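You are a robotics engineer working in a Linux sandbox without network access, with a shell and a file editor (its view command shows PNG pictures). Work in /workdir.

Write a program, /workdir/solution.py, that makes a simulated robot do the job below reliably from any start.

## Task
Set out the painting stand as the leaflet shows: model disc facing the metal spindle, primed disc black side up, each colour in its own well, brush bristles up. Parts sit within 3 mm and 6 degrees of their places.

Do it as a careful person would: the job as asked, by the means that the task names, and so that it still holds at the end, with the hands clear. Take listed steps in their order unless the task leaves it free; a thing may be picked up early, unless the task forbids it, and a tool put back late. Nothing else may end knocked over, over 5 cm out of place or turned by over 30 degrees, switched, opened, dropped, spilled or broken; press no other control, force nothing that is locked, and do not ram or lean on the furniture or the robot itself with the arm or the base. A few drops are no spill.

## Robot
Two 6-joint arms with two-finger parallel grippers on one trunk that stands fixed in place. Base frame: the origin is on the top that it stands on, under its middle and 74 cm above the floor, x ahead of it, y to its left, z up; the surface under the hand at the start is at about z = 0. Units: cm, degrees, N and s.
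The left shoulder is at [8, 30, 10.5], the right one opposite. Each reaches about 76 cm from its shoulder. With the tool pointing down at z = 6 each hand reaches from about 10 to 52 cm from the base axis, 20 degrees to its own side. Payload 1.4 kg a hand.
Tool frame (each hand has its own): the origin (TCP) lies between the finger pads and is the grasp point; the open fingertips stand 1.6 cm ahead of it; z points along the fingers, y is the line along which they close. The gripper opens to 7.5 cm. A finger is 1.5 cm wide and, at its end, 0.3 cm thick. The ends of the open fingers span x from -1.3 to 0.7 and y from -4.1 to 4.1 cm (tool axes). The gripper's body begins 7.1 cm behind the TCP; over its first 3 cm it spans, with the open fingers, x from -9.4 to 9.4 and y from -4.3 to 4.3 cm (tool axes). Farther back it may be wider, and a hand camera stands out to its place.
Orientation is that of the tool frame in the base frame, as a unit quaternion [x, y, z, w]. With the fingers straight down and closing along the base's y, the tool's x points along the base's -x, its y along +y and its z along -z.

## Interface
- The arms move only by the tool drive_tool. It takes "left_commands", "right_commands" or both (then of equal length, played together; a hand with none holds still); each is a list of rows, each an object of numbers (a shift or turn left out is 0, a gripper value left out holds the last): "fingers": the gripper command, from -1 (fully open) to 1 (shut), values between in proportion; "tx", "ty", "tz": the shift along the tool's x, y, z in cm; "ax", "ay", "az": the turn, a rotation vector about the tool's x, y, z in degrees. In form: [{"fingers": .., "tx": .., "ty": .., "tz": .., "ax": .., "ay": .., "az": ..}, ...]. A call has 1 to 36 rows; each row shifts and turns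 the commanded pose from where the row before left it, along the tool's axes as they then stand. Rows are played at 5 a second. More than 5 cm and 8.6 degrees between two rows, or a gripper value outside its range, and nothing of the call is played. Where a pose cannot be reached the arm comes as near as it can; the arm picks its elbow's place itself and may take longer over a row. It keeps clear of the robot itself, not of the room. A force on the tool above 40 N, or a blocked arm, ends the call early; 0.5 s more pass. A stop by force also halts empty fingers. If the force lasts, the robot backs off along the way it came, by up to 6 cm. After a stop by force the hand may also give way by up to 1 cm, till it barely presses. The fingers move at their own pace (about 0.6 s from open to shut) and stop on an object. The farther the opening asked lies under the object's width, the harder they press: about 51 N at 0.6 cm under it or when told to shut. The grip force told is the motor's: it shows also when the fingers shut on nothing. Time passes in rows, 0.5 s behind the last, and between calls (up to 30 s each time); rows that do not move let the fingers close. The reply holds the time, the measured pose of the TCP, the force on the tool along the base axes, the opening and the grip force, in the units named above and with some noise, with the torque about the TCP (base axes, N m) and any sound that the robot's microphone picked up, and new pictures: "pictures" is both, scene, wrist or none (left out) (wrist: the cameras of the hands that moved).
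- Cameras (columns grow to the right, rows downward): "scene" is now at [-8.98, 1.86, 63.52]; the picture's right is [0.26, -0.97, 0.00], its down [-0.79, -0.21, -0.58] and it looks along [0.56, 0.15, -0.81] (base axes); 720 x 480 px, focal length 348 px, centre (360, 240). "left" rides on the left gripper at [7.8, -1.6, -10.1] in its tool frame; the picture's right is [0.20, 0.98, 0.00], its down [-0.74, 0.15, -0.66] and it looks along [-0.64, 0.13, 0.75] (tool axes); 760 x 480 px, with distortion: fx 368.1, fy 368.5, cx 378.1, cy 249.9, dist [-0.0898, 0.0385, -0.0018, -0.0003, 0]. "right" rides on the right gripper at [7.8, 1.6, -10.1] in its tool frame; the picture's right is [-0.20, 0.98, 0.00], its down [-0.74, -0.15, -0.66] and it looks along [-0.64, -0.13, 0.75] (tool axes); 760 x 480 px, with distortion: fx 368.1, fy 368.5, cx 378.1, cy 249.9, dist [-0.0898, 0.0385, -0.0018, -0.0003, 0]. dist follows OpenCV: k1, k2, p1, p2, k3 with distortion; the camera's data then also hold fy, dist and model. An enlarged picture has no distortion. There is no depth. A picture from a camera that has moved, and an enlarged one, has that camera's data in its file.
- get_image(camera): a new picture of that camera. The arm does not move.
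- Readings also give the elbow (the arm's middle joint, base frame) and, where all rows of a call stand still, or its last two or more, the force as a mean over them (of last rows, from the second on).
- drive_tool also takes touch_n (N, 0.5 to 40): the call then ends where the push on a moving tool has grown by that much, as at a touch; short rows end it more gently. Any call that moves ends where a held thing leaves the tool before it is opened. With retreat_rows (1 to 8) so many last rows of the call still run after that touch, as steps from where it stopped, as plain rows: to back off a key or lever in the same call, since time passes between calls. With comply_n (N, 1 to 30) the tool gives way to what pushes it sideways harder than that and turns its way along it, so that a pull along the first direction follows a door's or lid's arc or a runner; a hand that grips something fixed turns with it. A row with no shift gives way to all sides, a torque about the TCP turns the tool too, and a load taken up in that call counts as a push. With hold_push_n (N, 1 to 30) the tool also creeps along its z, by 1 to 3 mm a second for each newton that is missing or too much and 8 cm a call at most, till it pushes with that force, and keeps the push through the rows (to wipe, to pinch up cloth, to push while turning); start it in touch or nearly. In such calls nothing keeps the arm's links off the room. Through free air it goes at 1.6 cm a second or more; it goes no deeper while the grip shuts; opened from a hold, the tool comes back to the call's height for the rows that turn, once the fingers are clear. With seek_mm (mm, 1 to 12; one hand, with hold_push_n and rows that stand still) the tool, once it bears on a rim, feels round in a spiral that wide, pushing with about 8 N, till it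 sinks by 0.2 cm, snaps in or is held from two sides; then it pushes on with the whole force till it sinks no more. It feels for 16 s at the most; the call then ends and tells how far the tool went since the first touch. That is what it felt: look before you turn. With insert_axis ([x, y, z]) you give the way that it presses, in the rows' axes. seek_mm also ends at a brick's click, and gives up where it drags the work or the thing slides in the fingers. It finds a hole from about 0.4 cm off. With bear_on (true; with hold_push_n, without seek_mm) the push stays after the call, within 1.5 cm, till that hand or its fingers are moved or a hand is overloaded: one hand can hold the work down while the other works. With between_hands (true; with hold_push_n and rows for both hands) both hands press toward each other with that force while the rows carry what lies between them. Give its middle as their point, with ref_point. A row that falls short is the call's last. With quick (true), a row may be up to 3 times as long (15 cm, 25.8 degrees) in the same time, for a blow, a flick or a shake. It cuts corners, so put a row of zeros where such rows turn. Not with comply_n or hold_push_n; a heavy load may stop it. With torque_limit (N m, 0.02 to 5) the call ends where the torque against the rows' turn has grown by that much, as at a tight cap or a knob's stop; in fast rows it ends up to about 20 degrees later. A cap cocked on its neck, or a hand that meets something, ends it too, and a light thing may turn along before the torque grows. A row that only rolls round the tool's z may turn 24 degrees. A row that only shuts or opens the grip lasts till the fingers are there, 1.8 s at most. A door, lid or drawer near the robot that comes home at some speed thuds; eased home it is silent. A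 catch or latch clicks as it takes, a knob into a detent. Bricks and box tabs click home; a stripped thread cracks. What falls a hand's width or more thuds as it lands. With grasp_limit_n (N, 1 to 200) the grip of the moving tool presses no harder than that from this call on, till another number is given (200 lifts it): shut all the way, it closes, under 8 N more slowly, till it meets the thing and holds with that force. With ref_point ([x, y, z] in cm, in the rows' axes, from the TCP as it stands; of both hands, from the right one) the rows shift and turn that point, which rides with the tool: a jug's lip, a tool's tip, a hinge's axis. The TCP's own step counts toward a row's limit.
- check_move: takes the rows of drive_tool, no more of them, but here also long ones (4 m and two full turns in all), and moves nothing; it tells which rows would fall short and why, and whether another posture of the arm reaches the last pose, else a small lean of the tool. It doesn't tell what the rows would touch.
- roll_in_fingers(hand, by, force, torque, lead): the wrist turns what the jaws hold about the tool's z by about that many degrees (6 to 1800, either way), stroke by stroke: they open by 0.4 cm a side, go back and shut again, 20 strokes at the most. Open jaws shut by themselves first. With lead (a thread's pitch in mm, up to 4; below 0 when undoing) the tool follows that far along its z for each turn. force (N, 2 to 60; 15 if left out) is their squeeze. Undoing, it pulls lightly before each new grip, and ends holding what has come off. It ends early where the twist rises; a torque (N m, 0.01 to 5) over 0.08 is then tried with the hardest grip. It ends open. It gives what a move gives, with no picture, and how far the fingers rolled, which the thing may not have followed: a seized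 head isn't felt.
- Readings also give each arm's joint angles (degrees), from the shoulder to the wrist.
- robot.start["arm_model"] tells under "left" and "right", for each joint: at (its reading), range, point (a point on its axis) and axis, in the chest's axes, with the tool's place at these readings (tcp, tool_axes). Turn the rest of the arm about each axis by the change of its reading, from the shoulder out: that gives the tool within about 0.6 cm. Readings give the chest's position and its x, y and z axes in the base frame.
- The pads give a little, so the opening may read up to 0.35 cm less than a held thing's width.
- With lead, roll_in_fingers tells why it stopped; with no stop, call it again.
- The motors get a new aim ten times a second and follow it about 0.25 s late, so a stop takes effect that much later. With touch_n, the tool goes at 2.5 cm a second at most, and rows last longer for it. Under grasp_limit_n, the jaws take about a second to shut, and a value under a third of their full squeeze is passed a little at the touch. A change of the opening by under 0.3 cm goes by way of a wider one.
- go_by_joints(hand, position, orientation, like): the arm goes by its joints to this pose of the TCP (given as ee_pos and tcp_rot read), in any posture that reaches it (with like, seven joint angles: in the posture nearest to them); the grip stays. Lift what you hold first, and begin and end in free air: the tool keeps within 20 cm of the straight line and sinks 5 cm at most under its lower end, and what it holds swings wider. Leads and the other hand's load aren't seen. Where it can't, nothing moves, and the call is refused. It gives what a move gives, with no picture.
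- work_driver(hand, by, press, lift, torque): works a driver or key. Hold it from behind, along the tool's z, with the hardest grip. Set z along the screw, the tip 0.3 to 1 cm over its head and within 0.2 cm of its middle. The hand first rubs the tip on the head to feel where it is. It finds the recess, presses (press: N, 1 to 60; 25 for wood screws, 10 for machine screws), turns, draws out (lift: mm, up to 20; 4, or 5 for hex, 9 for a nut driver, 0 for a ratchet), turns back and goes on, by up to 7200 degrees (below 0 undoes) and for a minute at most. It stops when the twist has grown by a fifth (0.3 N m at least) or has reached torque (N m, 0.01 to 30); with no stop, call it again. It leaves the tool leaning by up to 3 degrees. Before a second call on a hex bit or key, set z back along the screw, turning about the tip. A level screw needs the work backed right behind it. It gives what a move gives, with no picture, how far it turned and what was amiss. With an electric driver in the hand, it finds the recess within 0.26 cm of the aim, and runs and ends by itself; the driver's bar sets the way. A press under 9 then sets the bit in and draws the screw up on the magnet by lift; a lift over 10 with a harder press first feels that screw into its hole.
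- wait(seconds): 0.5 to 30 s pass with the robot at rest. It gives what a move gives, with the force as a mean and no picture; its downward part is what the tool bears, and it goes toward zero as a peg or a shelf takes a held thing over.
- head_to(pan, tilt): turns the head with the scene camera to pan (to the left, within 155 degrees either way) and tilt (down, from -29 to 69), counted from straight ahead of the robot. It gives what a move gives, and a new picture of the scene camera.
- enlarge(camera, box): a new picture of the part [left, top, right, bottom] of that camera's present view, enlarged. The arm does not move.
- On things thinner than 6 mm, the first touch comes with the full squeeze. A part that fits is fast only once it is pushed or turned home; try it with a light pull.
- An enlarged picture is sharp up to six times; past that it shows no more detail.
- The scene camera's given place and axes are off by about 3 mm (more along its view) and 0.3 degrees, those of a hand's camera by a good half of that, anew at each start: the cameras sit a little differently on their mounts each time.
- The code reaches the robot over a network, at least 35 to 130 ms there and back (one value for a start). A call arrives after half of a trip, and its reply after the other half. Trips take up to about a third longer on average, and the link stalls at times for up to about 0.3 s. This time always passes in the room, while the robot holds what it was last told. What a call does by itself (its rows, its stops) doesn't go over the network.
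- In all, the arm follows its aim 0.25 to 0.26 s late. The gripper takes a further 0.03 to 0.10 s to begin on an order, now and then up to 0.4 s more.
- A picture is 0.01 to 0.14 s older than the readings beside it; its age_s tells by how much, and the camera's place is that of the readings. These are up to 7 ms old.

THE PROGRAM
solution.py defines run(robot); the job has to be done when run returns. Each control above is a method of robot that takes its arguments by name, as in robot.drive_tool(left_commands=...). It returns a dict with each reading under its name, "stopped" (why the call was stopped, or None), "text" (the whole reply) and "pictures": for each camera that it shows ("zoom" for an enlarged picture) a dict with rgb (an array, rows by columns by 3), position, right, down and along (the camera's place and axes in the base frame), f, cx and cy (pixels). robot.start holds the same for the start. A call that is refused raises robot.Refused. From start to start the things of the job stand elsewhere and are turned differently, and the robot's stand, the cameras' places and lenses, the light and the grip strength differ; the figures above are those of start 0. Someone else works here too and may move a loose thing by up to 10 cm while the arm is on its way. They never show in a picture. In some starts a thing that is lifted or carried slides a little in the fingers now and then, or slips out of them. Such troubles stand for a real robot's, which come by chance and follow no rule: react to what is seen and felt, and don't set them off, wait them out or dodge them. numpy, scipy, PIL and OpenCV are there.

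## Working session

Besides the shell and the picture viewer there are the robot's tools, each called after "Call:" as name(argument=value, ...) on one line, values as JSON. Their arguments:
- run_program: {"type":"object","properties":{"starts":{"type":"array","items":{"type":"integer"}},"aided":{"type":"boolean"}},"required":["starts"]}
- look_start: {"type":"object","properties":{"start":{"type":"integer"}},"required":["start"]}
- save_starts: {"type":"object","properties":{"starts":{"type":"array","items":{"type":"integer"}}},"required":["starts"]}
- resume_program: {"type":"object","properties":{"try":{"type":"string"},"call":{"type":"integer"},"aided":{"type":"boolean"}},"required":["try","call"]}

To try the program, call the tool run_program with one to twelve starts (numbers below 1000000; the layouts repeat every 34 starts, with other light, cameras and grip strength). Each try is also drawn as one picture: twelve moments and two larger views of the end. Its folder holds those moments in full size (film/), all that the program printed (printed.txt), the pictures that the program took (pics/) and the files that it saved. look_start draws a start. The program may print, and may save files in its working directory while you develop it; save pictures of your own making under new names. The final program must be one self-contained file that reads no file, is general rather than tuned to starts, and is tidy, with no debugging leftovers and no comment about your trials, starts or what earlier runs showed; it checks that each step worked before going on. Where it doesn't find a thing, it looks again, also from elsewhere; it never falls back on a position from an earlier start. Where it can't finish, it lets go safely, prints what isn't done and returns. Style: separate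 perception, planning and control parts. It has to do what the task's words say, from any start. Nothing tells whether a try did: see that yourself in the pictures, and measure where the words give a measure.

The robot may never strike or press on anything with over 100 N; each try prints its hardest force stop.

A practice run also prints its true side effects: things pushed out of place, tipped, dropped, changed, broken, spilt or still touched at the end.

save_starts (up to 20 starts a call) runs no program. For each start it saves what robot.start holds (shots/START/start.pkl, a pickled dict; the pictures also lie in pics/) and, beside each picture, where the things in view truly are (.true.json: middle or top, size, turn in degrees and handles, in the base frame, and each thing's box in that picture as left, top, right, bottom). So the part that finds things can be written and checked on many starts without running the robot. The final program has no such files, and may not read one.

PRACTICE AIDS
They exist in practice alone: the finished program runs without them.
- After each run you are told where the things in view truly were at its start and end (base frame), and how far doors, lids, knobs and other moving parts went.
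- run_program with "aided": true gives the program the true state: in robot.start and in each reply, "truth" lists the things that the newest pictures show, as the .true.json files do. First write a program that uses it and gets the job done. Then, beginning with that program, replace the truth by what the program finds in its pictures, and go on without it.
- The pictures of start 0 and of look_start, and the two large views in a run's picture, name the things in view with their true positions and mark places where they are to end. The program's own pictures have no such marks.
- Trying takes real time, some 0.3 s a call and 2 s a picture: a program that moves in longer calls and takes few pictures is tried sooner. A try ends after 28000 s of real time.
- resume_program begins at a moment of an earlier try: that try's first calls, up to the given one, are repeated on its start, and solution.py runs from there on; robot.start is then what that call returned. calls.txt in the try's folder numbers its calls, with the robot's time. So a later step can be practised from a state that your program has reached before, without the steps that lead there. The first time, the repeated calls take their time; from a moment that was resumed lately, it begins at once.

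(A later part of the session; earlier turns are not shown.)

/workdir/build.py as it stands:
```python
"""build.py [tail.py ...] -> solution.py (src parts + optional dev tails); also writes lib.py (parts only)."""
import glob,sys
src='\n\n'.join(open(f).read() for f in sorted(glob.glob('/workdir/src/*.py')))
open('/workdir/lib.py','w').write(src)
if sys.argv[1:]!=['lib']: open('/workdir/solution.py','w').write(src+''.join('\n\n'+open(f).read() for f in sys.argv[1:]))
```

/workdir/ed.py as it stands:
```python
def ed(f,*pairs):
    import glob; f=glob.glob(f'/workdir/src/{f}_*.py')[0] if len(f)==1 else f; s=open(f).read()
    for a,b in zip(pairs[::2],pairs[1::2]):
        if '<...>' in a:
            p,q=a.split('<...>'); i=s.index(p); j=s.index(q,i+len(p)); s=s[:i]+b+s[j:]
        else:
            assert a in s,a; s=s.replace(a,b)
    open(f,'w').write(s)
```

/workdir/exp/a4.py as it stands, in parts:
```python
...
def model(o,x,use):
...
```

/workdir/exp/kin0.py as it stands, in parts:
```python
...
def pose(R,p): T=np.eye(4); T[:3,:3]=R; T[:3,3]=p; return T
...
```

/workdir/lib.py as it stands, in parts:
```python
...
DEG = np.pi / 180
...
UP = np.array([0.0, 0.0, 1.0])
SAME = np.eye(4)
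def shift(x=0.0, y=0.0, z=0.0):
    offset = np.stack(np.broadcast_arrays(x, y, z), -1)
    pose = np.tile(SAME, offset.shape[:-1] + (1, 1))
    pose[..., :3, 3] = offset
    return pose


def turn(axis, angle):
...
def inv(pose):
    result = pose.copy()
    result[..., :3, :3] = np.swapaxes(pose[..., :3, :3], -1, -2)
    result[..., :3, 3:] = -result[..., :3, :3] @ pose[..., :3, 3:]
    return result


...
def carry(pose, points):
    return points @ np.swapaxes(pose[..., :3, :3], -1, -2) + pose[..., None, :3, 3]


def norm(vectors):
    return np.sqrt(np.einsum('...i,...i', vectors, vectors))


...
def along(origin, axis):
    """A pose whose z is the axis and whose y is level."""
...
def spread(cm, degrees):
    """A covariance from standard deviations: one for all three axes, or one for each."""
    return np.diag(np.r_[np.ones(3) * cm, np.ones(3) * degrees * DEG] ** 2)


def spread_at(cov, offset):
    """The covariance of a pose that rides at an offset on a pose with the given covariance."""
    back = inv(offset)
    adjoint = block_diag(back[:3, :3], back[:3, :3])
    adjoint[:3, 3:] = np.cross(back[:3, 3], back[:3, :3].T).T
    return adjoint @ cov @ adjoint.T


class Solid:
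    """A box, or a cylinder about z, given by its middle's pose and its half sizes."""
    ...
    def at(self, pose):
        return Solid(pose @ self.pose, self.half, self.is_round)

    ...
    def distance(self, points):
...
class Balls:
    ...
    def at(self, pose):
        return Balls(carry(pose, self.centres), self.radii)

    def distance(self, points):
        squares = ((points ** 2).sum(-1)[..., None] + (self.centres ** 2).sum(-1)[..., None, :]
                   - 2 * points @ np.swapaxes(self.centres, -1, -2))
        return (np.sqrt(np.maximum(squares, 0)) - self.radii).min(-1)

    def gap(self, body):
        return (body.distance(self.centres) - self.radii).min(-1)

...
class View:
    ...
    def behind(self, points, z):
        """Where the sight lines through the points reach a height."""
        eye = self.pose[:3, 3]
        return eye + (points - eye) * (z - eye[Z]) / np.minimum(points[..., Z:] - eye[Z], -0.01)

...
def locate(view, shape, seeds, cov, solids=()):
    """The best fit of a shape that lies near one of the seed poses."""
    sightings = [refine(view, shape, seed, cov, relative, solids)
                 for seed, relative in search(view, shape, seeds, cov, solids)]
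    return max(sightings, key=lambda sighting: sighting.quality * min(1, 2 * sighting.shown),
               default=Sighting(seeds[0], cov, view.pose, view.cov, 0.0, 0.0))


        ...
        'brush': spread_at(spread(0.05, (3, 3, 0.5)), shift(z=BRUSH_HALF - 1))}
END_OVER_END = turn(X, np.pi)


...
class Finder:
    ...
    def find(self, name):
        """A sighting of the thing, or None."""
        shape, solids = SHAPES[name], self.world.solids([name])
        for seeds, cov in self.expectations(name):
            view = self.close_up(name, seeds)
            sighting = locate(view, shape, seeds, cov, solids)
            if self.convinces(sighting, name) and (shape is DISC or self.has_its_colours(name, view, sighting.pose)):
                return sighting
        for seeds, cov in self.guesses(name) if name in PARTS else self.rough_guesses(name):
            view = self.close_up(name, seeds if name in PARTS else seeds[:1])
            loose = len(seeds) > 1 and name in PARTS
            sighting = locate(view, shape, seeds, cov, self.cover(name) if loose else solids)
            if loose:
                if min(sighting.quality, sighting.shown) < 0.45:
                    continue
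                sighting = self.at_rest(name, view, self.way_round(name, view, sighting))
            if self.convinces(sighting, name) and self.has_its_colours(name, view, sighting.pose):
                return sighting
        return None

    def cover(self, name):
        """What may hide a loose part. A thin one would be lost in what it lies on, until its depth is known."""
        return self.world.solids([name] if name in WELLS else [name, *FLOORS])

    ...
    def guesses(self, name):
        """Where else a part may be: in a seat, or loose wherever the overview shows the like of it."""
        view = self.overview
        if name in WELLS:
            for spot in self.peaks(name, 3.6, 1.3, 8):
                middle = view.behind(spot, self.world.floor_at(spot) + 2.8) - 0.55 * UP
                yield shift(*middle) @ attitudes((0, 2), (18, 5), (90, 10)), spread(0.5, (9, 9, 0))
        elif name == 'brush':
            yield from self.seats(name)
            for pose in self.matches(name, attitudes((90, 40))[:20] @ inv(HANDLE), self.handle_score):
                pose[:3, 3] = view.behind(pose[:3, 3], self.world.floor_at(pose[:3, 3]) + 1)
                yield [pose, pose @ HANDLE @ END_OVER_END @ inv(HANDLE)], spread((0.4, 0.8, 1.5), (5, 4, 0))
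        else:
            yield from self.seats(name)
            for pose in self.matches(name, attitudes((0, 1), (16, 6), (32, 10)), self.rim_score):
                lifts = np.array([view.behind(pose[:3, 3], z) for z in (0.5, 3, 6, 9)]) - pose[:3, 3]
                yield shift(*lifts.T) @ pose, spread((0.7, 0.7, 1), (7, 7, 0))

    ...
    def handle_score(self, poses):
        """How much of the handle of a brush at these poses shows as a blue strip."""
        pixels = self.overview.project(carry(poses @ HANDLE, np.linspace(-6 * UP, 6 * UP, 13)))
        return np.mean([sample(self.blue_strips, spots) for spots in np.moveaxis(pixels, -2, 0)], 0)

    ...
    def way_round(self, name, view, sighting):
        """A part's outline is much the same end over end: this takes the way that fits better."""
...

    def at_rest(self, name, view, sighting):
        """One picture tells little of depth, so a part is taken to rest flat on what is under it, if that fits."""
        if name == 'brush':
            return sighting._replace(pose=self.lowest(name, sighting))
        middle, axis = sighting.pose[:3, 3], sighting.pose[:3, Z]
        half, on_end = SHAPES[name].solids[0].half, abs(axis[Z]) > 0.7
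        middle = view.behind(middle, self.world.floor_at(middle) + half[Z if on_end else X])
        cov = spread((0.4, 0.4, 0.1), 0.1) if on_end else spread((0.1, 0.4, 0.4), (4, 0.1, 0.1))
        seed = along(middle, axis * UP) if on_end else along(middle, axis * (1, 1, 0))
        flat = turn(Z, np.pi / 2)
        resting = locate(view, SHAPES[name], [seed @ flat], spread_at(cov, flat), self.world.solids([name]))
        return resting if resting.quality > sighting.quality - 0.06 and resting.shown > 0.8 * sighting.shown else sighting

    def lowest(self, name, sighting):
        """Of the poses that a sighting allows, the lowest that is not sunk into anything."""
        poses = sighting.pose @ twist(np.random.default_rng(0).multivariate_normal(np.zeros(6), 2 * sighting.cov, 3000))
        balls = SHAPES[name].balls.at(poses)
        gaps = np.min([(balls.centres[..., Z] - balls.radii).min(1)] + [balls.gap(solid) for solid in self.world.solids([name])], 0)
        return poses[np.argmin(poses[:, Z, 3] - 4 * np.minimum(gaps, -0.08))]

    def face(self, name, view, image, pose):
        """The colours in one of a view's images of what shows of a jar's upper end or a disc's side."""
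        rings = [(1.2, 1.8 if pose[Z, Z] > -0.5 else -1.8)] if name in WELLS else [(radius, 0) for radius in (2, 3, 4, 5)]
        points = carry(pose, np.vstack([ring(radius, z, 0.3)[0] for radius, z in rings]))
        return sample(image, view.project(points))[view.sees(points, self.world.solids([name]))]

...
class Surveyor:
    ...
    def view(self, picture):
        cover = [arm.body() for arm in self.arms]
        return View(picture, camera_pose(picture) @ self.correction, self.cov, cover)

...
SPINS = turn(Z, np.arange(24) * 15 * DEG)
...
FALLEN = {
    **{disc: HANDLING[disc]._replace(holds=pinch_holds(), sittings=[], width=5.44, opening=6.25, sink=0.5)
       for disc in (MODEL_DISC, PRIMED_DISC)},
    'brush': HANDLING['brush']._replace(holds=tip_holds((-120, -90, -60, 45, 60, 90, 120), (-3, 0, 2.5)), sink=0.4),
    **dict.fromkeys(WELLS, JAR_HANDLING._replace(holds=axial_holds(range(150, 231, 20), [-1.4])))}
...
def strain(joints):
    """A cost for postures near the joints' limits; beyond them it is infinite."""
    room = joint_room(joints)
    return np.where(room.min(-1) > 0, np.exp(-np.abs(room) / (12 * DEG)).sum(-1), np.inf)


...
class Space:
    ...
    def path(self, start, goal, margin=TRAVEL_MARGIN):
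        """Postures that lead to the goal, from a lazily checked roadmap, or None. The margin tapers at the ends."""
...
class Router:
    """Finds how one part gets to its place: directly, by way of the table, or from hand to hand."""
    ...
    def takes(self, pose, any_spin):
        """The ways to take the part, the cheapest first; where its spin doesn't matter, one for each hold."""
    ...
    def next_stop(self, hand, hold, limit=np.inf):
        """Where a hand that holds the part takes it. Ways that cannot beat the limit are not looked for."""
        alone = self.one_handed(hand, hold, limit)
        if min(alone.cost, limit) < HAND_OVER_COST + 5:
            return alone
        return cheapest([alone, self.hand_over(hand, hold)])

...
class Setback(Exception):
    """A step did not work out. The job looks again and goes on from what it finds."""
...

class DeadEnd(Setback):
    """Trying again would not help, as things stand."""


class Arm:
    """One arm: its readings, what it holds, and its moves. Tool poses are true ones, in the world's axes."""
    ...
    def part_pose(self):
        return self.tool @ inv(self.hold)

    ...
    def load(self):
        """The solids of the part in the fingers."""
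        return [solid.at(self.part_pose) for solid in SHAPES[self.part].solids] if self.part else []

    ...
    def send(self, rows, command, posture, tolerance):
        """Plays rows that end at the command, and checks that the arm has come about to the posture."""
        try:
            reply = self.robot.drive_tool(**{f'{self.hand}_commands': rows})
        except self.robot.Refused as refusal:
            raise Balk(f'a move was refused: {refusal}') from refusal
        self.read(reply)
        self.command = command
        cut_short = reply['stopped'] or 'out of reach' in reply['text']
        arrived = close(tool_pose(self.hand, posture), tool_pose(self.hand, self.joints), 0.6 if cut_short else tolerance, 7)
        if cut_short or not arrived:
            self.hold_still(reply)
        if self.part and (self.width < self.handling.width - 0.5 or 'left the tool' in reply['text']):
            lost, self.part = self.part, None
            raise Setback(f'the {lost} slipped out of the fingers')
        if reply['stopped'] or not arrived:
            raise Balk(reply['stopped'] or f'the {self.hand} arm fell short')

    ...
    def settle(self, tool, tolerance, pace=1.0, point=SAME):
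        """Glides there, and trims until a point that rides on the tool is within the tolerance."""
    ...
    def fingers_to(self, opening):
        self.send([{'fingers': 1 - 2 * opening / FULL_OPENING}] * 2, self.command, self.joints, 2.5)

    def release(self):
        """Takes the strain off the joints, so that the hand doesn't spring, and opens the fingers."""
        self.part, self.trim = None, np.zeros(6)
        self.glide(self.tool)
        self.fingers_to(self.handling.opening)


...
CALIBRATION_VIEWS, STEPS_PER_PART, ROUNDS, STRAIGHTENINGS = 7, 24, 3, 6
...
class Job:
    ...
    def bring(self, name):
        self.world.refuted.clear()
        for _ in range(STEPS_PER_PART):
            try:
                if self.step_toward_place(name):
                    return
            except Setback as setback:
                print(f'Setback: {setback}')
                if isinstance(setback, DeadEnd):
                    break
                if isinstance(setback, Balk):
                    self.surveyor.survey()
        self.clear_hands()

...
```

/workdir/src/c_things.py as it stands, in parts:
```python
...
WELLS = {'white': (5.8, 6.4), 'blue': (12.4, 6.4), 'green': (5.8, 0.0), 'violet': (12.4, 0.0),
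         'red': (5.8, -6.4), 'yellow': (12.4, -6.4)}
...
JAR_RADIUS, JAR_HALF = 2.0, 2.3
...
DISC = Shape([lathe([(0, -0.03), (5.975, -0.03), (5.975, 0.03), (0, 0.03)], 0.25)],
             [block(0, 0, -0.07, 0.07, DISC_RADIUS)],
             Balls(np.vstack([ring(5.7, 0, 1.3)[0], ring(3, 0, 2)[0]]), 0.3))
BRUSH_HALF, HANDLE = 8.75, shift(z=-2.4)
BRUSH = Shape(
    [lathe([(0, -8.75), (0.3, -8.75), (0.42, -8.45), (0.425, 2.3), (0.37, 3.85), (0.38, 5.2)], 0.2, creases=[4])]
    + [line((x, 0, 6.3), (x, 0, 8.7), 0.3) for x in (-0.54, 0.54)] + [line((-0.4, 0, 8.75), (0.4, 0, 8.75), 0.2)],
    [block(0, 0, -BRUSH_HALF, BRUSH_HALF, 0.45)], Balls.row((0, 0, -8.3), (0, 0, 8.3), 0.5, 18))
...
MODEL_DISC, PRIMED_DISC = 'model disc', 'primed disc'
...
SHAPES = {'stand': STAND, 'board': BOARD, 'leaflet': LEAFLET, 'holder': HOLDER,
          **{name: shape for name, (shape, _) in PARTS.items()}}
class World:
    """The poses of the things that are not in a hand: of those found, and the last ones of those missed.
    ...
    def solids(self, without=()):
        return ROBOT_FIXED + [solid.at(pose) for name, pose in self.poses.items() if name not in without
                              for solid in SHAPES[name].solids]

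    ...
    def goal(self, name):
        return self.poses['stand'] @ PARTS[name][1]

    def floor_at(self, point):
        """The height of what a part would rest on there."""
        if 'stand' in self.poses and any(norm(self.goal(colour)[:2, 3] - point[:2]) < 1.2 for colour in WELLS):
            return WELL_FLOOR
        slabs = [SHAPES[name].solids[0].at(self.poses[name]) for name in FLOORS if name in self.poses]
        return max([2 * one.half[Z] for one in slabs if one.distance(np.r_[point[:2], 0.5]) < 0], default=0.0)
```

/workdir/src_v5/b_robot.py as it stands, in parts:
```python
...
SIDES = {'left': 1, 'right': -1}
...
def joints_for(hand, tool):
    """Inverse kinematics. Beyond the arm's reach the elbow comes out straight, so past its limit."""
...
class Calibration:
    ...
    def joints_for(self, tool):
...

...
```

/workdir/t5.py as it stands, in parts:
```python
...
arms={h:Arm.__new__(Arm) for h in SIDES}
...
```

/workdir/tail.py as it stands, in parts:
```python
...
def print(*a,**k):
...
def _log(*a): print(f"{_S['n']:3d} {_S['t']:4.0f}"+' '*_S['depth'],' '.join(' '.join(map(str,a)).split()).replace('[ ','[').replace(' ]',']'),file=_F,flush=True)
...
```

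```bash
cd /workdir && export OMP_NUM_THREADS=1 && cat > e1.py <<'E'
from ed import ed
ed('e', '''    def at_rest(self, name, view, sighting):<...>    def face(''', '''    def at_rest(self, name, view, sighting):
        """One picture tells little of depth, so a part is taken to rest flat on what is under it, if that fits."""
        if name == 'brush':
            return sighting._replace(pose=self.brush_at_rest(view, sighting.pose))
        middle, axis = sighting.pose[:3, 3], sighting.pose[:3, Z]
        half, on_end = SHAPES[name].solids[0].half, abs(axis[Z]) > 0.7
        middle = view.behind(middle, self.world.floor_at(middle, name in WELLS) + half[Z if on_end else X])
        cov = spread((0.4, 0.4, half[Z] / 23), 0.1) if on_end else spread((0.1, 0.4, 0.4), (4, 0.1, 0.1))
        seed = along(middle, axis * UP) if on_end else along(middle, axis * (1, 1, 0))
        flat = turn(Z, np.pi / 2)
        resting = locate(view, SHAPES[name], [seed @ flat], spread_at(cov, flat), self.cover(name))
        return resting if resting.quality > sighting.quality - 0.06 and resting.shown > 0.8 * sighting.shown else sighting

    def brush_at_rest(self, view, pose):
        """Of the poses in which the brush looks as in this one, the lowest that is not sunk into anything."""
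        butts, tips = (view.behind(end, np.arange(0.42, 8, 0.12)[:, None]) for end in carry(pose, np.array([-UP, UP]) * BRUSH_HALF))
        poses = np.array([along((butt + tip) / 2, tip - butt) for butt in butts for tip in tips])
        stretches = norm(tips - butts[:, None]).ravel() - 2 * BRUSH_HALF
        balls = BRUSH.balls.at(poses)
        gaps = np.min([balls.gap(solid) for solid in self.world.solids(['brush'])], 0)
        return poses[np.argmin(poses[:, Z, 3] - 4 * np.minimum(gaps, -0.08) + stretches ** 2 / 2)]

''', '''self.world.floor_at(spot) + 2.8''', '''self.world.floor_at(spot, True) + 2.8''')
ed('c', '''    def floor_at(self, point):
        """The height of what a part would rest on there."""
        if 'stand' in self.poses and any(norm(self.goal(colour)[:2, 3] - point[:2]) < 1.2 for colour in WELLS):
''', '''    def floor_at(self, point, fits_wells=False):
        """The height of what a part would rest on there."""
        if fits_wells and 'stand' in self.poses and any(norm(self.goal(jar)[:2, 3] - point[:2]) < 1.2 for jar in WELLS):
''')
ed('g', '''class DeadEnd(''', '''class Slip(Setback):
    """A part has left the fingers."""


class DeadEnd(''', '''            raise Setback(f'the {lost} slipped''', '''            self.fingers_to(self.handling.opening)
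            raise Slip(f'the {lost} slipped''')
ed('h', 'isinstance(setback, Balk)', 'isinstance(setback, (Balk, Slip))')
E
python3 e1.py && python3 build.py lib && timeout 550 python3 t8.py bru mod pri plan; timeout 300 python3 t3.py 35 40 47 48 52 54 | cut -c1-400
```

```text
117 model  [32.0, 35.0, 3.3, -90.0, 180.0] err [-0.2   0.15 -0.03] tilt 180 q 0.84 sh 0.81 11 left FALLEN 3s 7s
117 brush [30.5, -1.5, 3.2, 4.0, 90.0] None  5s 0s
119 brush [32.6, -4.6, 2.5, 163.0, 100.0] err [0.18 0.31 0.08] tilt 99 q 0.72 sh 0.87 15 right  2s 9s
120 brush [46.7, -0.3, 0.4, -139.0, 90.0] err [-1.73  0.72  1.22] tilt 98 q 0.76 sh 1.00 9 left  2s 9s
121 primed [22.4, -14.6, 2.9, -129.0, 180.0] err [ 0.64 -0.14 -1.4 ] tilt 178 q 0.77 sh 1.00 inf None  3s 0s
121 brush [30.9, -33.4, 1.0, -4.0, 86.0] None  4s 0s
124 primed [32.1, 50.9, 3.3, -73.0, 180.0] err [ 0.59 -0.12 -0.03] tilt 180 q 0.94 sh 1.00 11 left FALLEN 4s 2s
124 brush [32.9, 6.4, 1.0, 120.0, 86.0] err [1.87 0.61 2.24] tilt 109 q 0.83 sh 1.00 8 right  2s 7s
128 brush [36.4, 6.5, 0.8, -67.0, 88.0] err [0.02 0.09 0.76] tilt 82 q 0.75 sh 1.00 11 left FALLEN 2s 7s
129 primed [27.7, 53.2, 7.0, -95.0, 94.0] err [ 0.12 -0.19 -0.08] tilt 94 q 1.00 sh 0.72 9 left  0s 2s
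129 brush [37.0, 21.1, 3.2, 77.0, 90.0] None  5s 0s
35 [] 14 12 [] sta 0.98 0.2 0 | boa 0.89 0.3 1 | lea 0.73 0.3 0 | hol 0.94 0.1 0 | mod 1.0 0.94 0.3 0 | pri 1.0 0.3 0 | whi 0.92 0.3 1 | blu 0.9 0.3 0 | gre 0.88 0.3 0 | vio 0.87 0.2 0 | red 0.91 0.2 0 | yel 0.88 0.4 0 | bru 0.95 0.3 0
40 [] 14 11 [] sta 0.98 0.5 0 | boa 0.68 0.4 0 | lea 0.7 0.4 1 | hol 0.96 0.6 1 | mod 0.99 0.93 0.6 1 | pri 0.99 0.6 1 | whi 0.82 0.7 0 | blu 0.85 0.5 0 | gre 0.89 0.3 0 | vio 0.85 0.7 22 | red 0.79 0.5 0 | yel 0.88 0.5 0 | bru 0.96 0.4 0
47 [] 14 11 [] sta 0.99 0.5 1 | boa 0.74 0.4 0 | lea 0.71 0.7 1 | hol 0.62 0.6 180 | mod 1.0 0.5 0 | pri 1.0 1.0 0.5 0 | whi 0.9 0.4 180 | blu 0.85 0.4 0 | gre 0.92 0.4 0 | vio 0.89 0.5 0 | red 0.87 0.4 0 | yel 0.85 0.4 0 | bru 0.97 0.5 0
48 [] 15 12 [] sta 0.99 0.3 0 | boa 0.91 0.3 0 | lea 0.67 0.3 0 | hol 0.98 0.3 0 | mod 1.0 0.97 0.3 0 | pri 1.0 0.3 0 | whi 0.85 0.5 0 | blu 0.87 0.4 0 | gre 0.89 0.4 0 | vio 0.86 0.4 0 | red 0.88 0.7 32 | yel 0.92 0.4 0 | bru 0.93 0.2 3
52 [] 14 12 [] sta 0.97 0.3 0 | boa 0.93 0.3 0 | lea 0.73 0.4 0 | hol 0.92 0.3 180 | mod 0.92 0.2 1 | pri 0.92 0.99 0.1 1 | whi 0.9 0.3 1 | blu 0.9 0.5 8 | gre 0.87 0.3 0 | vio 0.89 0.3 0 | red 0.87 0.2 0 | yel 0.89 0.3 0 | bru 0.97 0.4 0
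54 ['white', 'green', 'red'] 25 15 [] sta 0.97 0.2 0 | boa 0.74 0.2 0 | lea 0.73 0.2 0 | hol 0.99 0.2 180 | mod 1.0 0.3 0 | pri 1.0 1.0 0.3 0 | blu 0.86 0.3 0 | vio 0.87 0.3 0 | yel 0.85 0.3 0 | bru 0.91 0.3 0
```

```bash
cd /workdir && export OMP_NUM_THREADS=1 && cat src_v4/*.py > /tmp/lib_v4.py && cp lib.py /tmp/lib_new.py && cp /tmp/lib_v4.py lib.py && python3 t3.py 54 | cut -c1-100; cp /tmp/lib_new.py lib.py; python3 t8.py 120:bru 124:bru 128:bru 121:pri >/dev/null
```

```text
54 ['white', 'green', 'red'] 25 14 [] sta 0.97 0.2 0 | boa 0.74 0.3 0 | lea 0.73 0.2 0 | hol 0.99 0.
```

View /workdir/v/m.png

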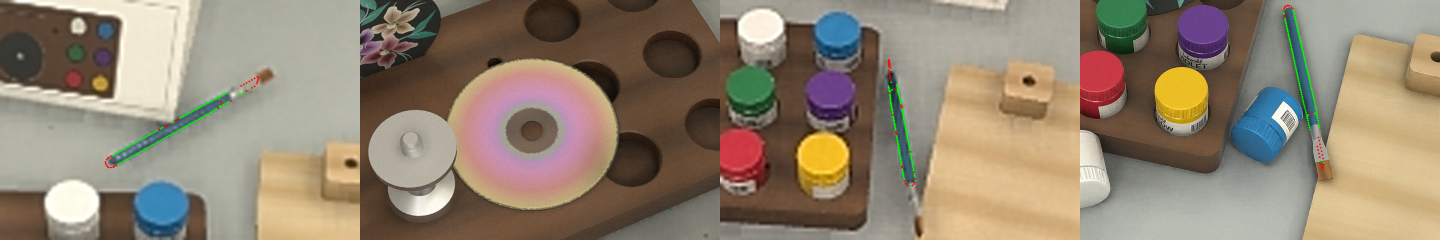

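```bash
cd /workdir && export OMP_NUM_THREADS=1 && cat > e1.py <<'E'
from ed import ed
ed('e', '''    def way_round(self, name, view, sighting):<...>    def face(''', '''    # One picture tells little of a loose part's depth and of which way round it is. These settle both.

    def loose_jar(self, name, view, sighting):
        """The jar stands or lies flat on what is under it, if that fits."""
        both = [locate(view, SHAPES[name], [sighting.pose @ way], spread(0.2, (3, 3, 0)), self.cover(name))
                for way in (SAME, END_OVER_END)]
        free = max(both, key=lambda found: found.quality + 0.08 * found.pose[Z, Z])
        middle, axis = free.pose[:3, 3], free.pose[:3, Z]
        on_end = abs(axis[Z]) > 0.7
        middle = view.behind(middle, self.world.floor_at(middle, True) + (JAR_HALF if on_end else JAR_RADIUS))
        cov = spread((0.4, 0.4, 0.1), 0.1) if on_end else spread((0.4, 0.1, 0.4), (0.1, 4, 0.1))
        seed = along(middle, axis * (UP if on_end else 1 - UP)) @ QUARTER_SPIN
        resting = locate(view, SHAPES[name], [seed], cov, self.cover(name))
        return resting if resting.quality > free.quality - 0.06 and resting.shown > 0.8 * free.shown else free

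    def loose_disc(self, name, view, sighting):
        """The disc's painted side is the dark one, and it lies as low as it can."""
        pose, hsv = sighting.pose, self.face(name, self.overview, self.overview.hsv, sighting.pose)
        painted = np.sum((hsv[:, 2] < 0.42) & (hsv[:, 1] < 0.25)) > 0.25 * len(hsv)
        if painted != ((inv(pose) @ view.pose)[Z, 3] > 0):
            pose = pose @ END_OVER_END
        if abs(pose[Z, Z]) > np.cos(3.5 * DEG):
            pose = along(pose[:3, 3], pose[:3, Z] * UP)
        lifts = view.behind(pose[:3, 3], np.arange(0.07, 12, 0.02)[:, None]) - pose[:3, 3]
        lowest = self.lowest(name, shift(*lifts[norm(lifts) < norm(lifts).min() + 2.5].T) @ pose)
        return sighting._replace(pose=lowest, cov=spread((0.1, 0.1, 0.04), (0.5, 0.5, 0)))

    def loose_brush(self, name, view, sighting):
        """On the line of the outline, the handle is where the picture is blue, and it lies as low as it can."""
        slid = sighting.pose @ shift(z=np.arange(-6, 6, 0.1))
        blue = self.handle_score(slid)
        handle = slid[int(np.median(np.flatnonzero(blue > blue.max() - 0.03)))] @ HANDLE
        ends = [view.behind(end, np.arange(0.45, 7, 0.1)[:, None]) for end in carry(handle, 6 * np.array([-UP, UP]))]
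        handles = np.array([along((a + b) / 2, b - a) for a, b in product(*ends)]) @ QUARTER_SPIN
        both = [locate(view, BRUSH, [self.lowest(name, handles @ way @ inv(HANDLE))],
                       spread((0.2, 0.02, 0.4), (0.1, 1.5, 0)), self.cover(name)) for way in (SAME, END_OVER_END)]
        return max(both, key=lambda found: found.quality)

    def lowest(self, name, poses):
        """Of these poses of a thin part, the lowest that is not sunk into anything."""
        centres = carry(poses, SHAPES[name].balls.centres)
        gaps = np.min([centres[..., Z]] + [solid.distance(centres) for solid in self.world.solids([name])], (0, 2))
        return poses[np.argmin(poses[:, Z, 3] + 4 * np.maximum(SHAPES[name].solids[0].half.min() - gaps, 0))]

''', '''                sighting = self.at_rest(name, view, self.way_round(name, view, sighting))
''', '''                settle = {DISC: self.loose_disc, BRUSH: self.loose_brush}.get(shape, self.loose_jar)
                sighting = settle(name, view, sighting)
''', '''END_OVER_END = turn(X, np.pi)
''', '''END_OVER_END, QUARTER_SPIN = turn(X, np.pi), turn(Z, np.pi / 2)
''', '''spread((0.4, 0.8, 1.5), (5, 4, 0))''', '''spread((0.4, 0.5, 1.2), (0.5, 3, 0))''')
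E
python3 e1.py && python3 build.py lib && timeout 550 python3 t8.py all plan | cut -c1-130
```

```text
117 model  [32.0, 35.0, 3.3, -90.0, 180.0] err [ 0.05  0.22 -0.01] tilt 175 q 0.82 sh 0.84 10 left FALLEN 3s 5s
117 blue [44.2, -19.3, 2.3, 134.0, 0.0] err [-0.43  0.06  0.04] tilt 0 q 0.91 sh 0.75 3 right  1s 1s
117 green [43.7, -16.4, 2.3, 16.0, 180.0] err [-0.53  0.03  0.02] tilt 0 q 0.70 sh 1.00 3 right  1s 0s
117 brush [30.5, -1.5, 3.2, 4.0, 90.0] None  4s 0s
119 red [17.0, 7.3, 2.0, -90.0, 90.0] err [0.17 0.17 0.02] tilt 90 q 0.79 sh 1.00 5 right  1s 0s
119 yellow [18.4, -5.9, 2.3, 144.0, 0.0] err [0.16 0.15 0.08] tilt 0 q 0.88 sh 1.00 2 left  1s 1s
119 brush [32.6, -4.6, 2.5, 163.0, 100.0] None  4s 0s
120 blue [32.9, -5.1, 2.6, 24.0, 109.0] err [-0.12  0.13  0.12] tilt 109 q 0.89 sh 1.00 12 left  1s 5s
120 red [42.6, -4.0, 2.3, -70.0, 0.0] err [-0.1   0.16 -0.01] tilt 0 q 0.88 sh 1.00 3 left  1s 1s
120 brush [46.7, -0.3, 0.4, -139.0, 90.0] err [-3.42  3.81  0.05] tilt 90 q 0.74 sh 0.94 29 left FALLEN 2s 9s
121 primed [22.4, -14.6, 2.9, -129.0, 180.0] err [ 1.4  -0.42 -2.83] tilt 180 q 0.77 sh 1.00 inf None  3s 0s
121 blue [24.5, -46.9, 2.9, -81.0, 90.0] err [ 0.01  0.13 -0.01] tilt 90 q 0.84 sh 1.00 5 right  1s 0s
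121 yellow [23.4, -33.7, 2.3, -138.0, 0.0] err [-0.12  0.15  0.05] tilt 0 q 0.89 sh 1.00 3 right  1s 0s
121 brush [30.9, -33.4, 1.0, -4.0, 86.0] None  4s 0s
124 primed [32.1, 50.9, 3.3, -73.0, 180.0] err [ 0.53 -0.2  -0.07] tilt 180 q 0.91 sh 1.00 11 left FALLEN 3s 2s
124 red [26.7, 5.7, 2.5, 39.0, 74.0] err [ 0.29 -0.23  0.26] tilt 74 q 0.85 sh 1.00 4 right  1s 0s
124 yellow [15.4, -13.4, 2.3, -26.0, 0.0] err [ 0.42 -0.24  0.06] tilt 0 q 0.87 sh 1.00 3 left  1s 1s
124 brush [32.9, 6.4, 1.0, 120.0, 86.0] err [ 0.26 -0.32 -0.04] tilt 87 q 0.73 sh 1.00 inf None  2s 0s
127 blue [48.4, -15.2, 2.0, -87.0, 90.0] None  1s 0s
127 red [59.5, -29.3, 2.0, 86.0, 90.0] None  4s 0s
128 white [48.7, 12.6, 3.8, -56.0, 60.0] err [ 0.34  0.17 -1.61] tilt 40 q 0.80 sh 0.77 4 left CRAMPED 1s 9s
128 blue [31.5, 8.8, 2.0, -107.0, 90.0] err [-0.07 -0.23 -0.01] tilt 90 q 0.84 sh 1.00 inf None  1s 1s
128 brush [36.4, 6.5, 0.8, -67.0, 88.0] err [-0.33 -0.19  0.15] tilt 87 q 0.75 sh 1.00 10 right FALLEN 2s 7s
129 primed [27.7, 53.2, 7.0, -95.0, 94.0] err [ 0.12 -0.19 -0.08] tilt 94 q 1.00 sh 0.72 9 left  0s 2s
129 white [35.8, 0.4, 3.2, -110.0, 0.0] err [-0.06 -0.14  0.56] tilt 1 q 0.97 sh 1.00 3 left  1s 0s
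129 yellow [44.6, 1.4, 2.8, 32.0, 161.0] None  1s 0s
129 brush [37.0, 21.1, 3.2, 77.0, 90.0] None  4s 0s
```

```bash
cd /workdir && export OMP_NUM_THREADS=1 && cat > e1.py <<'E'
from ed import ed
ed('e', '''        return max(both, key=lambda found: found.quality)

''', '''        best = max(both, key=lambda found: found.quality * found.shown)
        return best._replace(quality=best.quality + 0.15 * blue.max())

''', '''        return poses[np.argmin(poses[:, Z, 3] + 4 * np.maximum(SHAPES[name].solids[0].half.min() - gaps, 0))]''',
'''        sunk = np.maximum(SHAPES[name].solids[0].half.min() - gaps, 0) + (gaps < 0)
        return poses[np.argmin(poses[:, Z, 3] + 4 * sunk)]''')
E
python3 e1.py && python3 build.py lib && timeout 550 python3 t8.py bru pri mod plan | cut -c1-130
cat > drop.py <<'E'
# dev only: opens the fingers in mid-travel once for some parts
_of=Arm.follow; _D={}
def _follow(a,path):
    if 'rng' not in _D:
        r=_D['rng']=np.random.default_rng(int(abs(a.robot.start['pictures']['scene']['position'][0])*1e4))
        _D['todo']={[MODEL_DISC,PRIMED_DISC][r.integers(2)],'brush',*r.choice(list(WELLS),2,replace=False)}
    if a.part in _D['todo']:
        _D['todo'].discard(a.part)
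        fine=np.vstack([np.linspace(p,q,50) for p,q in zip([a.joints,*path],path)]); k=int(len(fine)*_D['rng'].uniform(.03,.8))
        _of(a,np.array([*path[:k//50],fine[k]])); lost=a.part; _log('SETBACK DROP',lost,a.part_pose[:3,3].round()); a.part=None
        a.fingers_to(7); a.fingers_to(7.4); e=Slip('dropped'); e.told=1; raise e
    _of(a,path)
Arm.follow=_follow
ROUNDS=1; STEPS_PER_PART=14
E
```

```text
117 model  [32.0, 35.0, 3.3, -90.0, 180.0] err [ 0.05  0.22 -0.01] tilt 175 q 0.82 sh 0.84 10 left FALLEN 3s 6s
117 brush [30.5, -1.5, 3.2, 4.0, 90.0] None  4s 0s
119 brush [32.6, -4.6, 2.5, 163.0, 100.0] err [0.1  0.25 0.16] tilt 98 q 0.78 sh 0.90 14 right  2s 10s
120 brush [46.7, -0.3, 0.4, -139.0, 90.0] err [-0.16  0.12  0.05] tilt 90 q 0.87 sh 1.00 inf None  3s 0s
121 primed [22.4, -14.6, 2.9, -129.0, 180.0] err [-0.07  0.12 -0.05] tilt 180 q 0.77 sh 1.00 14 right FALLEN 4s 4s
121 brush [30.9, -33.4, 1.0, -4.0, 86.0] err [-1.02 -0.54  0.08] tilt 85 q 0.71 sh 0.83 5 right FALLEN 2s 0s
124 primed [32.1, 50.9, 3.3, -73.0, 180.0] err [ 0.53 -0.2  -0.07] tilt 180 q 0.91 sh 1.00 11 left FALLEN 4s 2s
124 brush [32.9, 6.4, 1.0, 120.0, 86.0] err [ 0.26 -0.32 -0.04] tilt 87 q 0.88 sh 1.00 inf None  2s 0s
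128 brush [36.4, 6.5, 0.8, -67.0, 88.0] err [-0.33 -0.19  0.15] tilt 87 q 0.90 sh 1.00 10 right FALLEN 3s 10s
129 primed [27.7, 53.2, 7.0, -95.0, 94.0] err [ 0.12 -0.19 -0.08] tilt 94 q 1.00 sh 0.72 9 left  0s 2s
129 brush [37.0, 21.1, 3.2, 77.0, 90.0] None  5s 0s
```

```bash
cd /workdir && export OMP_NUM_THREADS=1 && cat > a35.py <<'E'
from t8 import *
for k in sys.argv[1:]:
  P,c=pickle.load(open(f'v/case_{k}.pkl','rb')); W=World(); W.poses=P; W.room=Solid(**c['room'])
  for h in SIDES: arms[h].calibration.values=c['cal'][h]
  n=c['name']; R=Router(W,arms,n,FALLEN[n],[]); print(k,W.poses[n][:3,3],W.poses[n][:3,2])
  st=R.takes(W.poses[n],R.spins_freely); print(len(st),[round(s.cost,1) for s in st[:5]],R.spins_freely)
  for h,sp in R.spaces.items():
    o=[]
    for hold,_ in R.holds:
      T=W.poses[n]@SPINS@hold
      j=sp.model.joints_for(T); ok=np.isfinite(strain(j))
      if ok.any(): th,ar,nd=sp.gaps(j[ok]); r=(th/nd).min(1); i=r.argmax(); o.append(f'{r[i]:.1f}@{(th/nd)[i].argmin()}')
      else: o.append('-')
    print(h,*o)
  for s in st[:3]: print(R.next_stop(s.hand,s.hold).cost)
E
python3 a35.py 120_bru 124_bru; grep -n -A22 "^def finger\|^def hand_body" src/b_robot.py | head -50
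```

```text
120_bru [46.54 -0.18  0.45] [ 0.66 -0.75 -0.  ]
0 [] False
left - - - - - - - - - - - - - - -1.2@45 - - -1.3@42 -2.1@57 -1.2@47
right -4.4@27 -2.5@51 -2.7@66 -1.2@44 -2.7@51 -1.2@44 -1.1@44 -1.1@44 -1.1@44 -5.7@98 -5.7@98 -2.3@63 -1.4@45 -1.4@45 -1.2@45 -1.2@45 -1.2@45 -1.1@47 -2.1@57 -1.1@47
124_bru [33.16  6.08  0.96] [-0.95 -0.32  0.06]
0 [] False
left -5.9@70 -5.3@78 -3.6@27 -0.9@54 -0.1@53 -0.3@86 0.6@47 0.6@47 0.5@47 -1.9@98 0.0@94 -0.3@62 0.3@42 0.2@42 0.1@47 0.3@69 0.2@44 - - -
right - - - -0.9@54 -0.1@53 -0.3@86 0.6@47 0.6@47 0.5@47 -5.5@94 -5.2@94 -6.6@42 -4.8@42 -4.1@42 - - - - - -
90:def hand_body(hand, opening):
91-    """Gripper, camera and fingers in the tool's axes."""
92-    bodies = [palm_body(hand)]
93-    for z, low, high, thick in FINGER_CUTS:
94-        r = thick / 2
95-        for y in (opening / 2 + r, -opening / 2 - r):
96-            bodies.append(Balls.row((low + r, y, z), (high - r, y, z), r, 3 if z > 0 else 4))
97-    return Balls.join(bodies)
98-
99-
100-def arm_body(frames):
101-    return Balls.join([body.at(frame) for body, frame in zip((UPPER_BODY, FOREARM_BODY, WRIST_BODY), frames)])
102-
103-
104-class Calibration:
105-    """Where an arm truly is for its readings, learnt from where its camera finds itself.
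106-
107-    The unknowns are the joints' offsets, their sag under the arm's weight, the pose of the
108-    arm's base and the seat of the camera."""
109-
110-    SIZES = np.r_[np.array([1.5, 0.8, 0.8, 3, 3, 3]) * DEG, np.array([0.01, 0.4, 0.4, 0.4, 0.3, 0.1]) * DEG,
111-                  1.5, 1.2, 0.7, np.array([0.5, 1, 0.5]) * DEG, np.full(3, 0.15), np.full(3, 0.2 * DEG)]
112-    PLAY = spread(0.07, 0.13)
```

```bash
cd /workdir && export OMP_NUM_THREADS=1 && cat > e1.py <<'E'
from ed import ed
ed('f', '''heights, 1.42 + 0.32''', '''heights, 1.75 + 0.32''', '''(-3, 0, 2.5)), sink=0.4),''', '''(-3, 0, 2.5)),
                                        opening=2.2, sink=0.75),''')
E
python3 e1.py && python3 build.py lib && timeout 550 python3 t8.py bru plan | cut -c1-130; python3 build.py tail.py drop.py; cat ev.py | head -40
```

```text
117 brush [30.5, -1.5, 3.2, 4.0, 90.0] None  5s 0s
119 brush [32.6, -4.6, 2.5, 163.0, 100.0] err [0.1  0.25 0.16] tilt 98 q 0.78 sh 0.90 14 right  2s 7s
120 brush [46.7, -0.3, 0.4, -139.0, 90.0] err [-0.16  0.12  0.05] tilt 90 q 0.87 sh 1.00 11 right FALLEN 2s 8s
121 brush [30.9, -33.4, 1.0, -4.0, 86.0] err [-1.02 -0.54  0.08] tilt 85 q 0.71 sh 0.83 4 right FALLEN 2s 0s
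124 brush [32.9, 6.4, 1.0, 120.0, 86.0] err [ 0.26 -0.32 -0.04] tilt 87 q 0.88 sh 1.00 4 left FALLEN 2s 0s
128 brush [36.4, 6.5, 0.8, -67.0, 88.0] err [-0.33 -0.19  0.15] tilt 87 q 0.90 sh 1.00 10 right FALLEN 2s 6s
129 brush [37.0, 21.1, 3.2, 77.0, 90.0] None  4s 0s
"""ev.py RUN [STARTS]: events of each try"""
import sys,glob,re
for d in sorted(glob.glob(f'/workdir/runs/{sys.argv[1]}_start*'),key=lambda d:int(re.findall(r'start(\d+)',d)[0])):
    st=d.split('start')[-1]
    if sys.argv[2:] and st not in sys.argv[2:]: continue
    try: L=open(d+'/log.txt').read().split('\n')
    except OSError: continue
    out=[]; cur=''
    for l in L:
        w=l.split()
        if len(w)<3: continue
        t=' '.join(w[2:])
        if w[2] in('pick_up','straighten'): out.append(('' if w[2][0]=='p' else 'STR-')+w[3][:3])
        elif w[2]=='grip' and ('CRAMPED' in t or 'FALLEN' in t): out.append(w[4][:4]+w[5])
        elif w[2]=='THREAD' and w[3]!='0': out.append('+'+w[3])
        elif w[2]=='SETBACK': out.append(f"[{w[0]} "+re.sub(r'the | on its way down| of the fingers','',t[8:])[:50]+']')
        elif w[2]=='truth' and re.match('truth (stand|twin|paint)',t): out.append(f'<{w[0]} {t[6:]}>')
        elif w[2] in('hand_over','lay_aside','look_by_hand'): out.append(w[2][:4].upper())
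        elif w[2]=='REPLY' and 'reach' in t: out.append(f'(oor{w[0]})')
        elif w[2] in('FINAL','END','CRASH'): out.append('\n    '+t[-400:])
    s=' '.join(out)
    if len(s)>900:
        seen={}; o2=[]
        for o in out:
            k=re.sub(r'^[\[<(a-z]*\d+','',o); seen[k]=seen.get(k,0)+1
            if seen[k]<=2: o2.append(o)
        s=' '.join(o2)+' REPEATS '+str({k:v for k,v in seen.items() if v>3})
    print(st,s)
```

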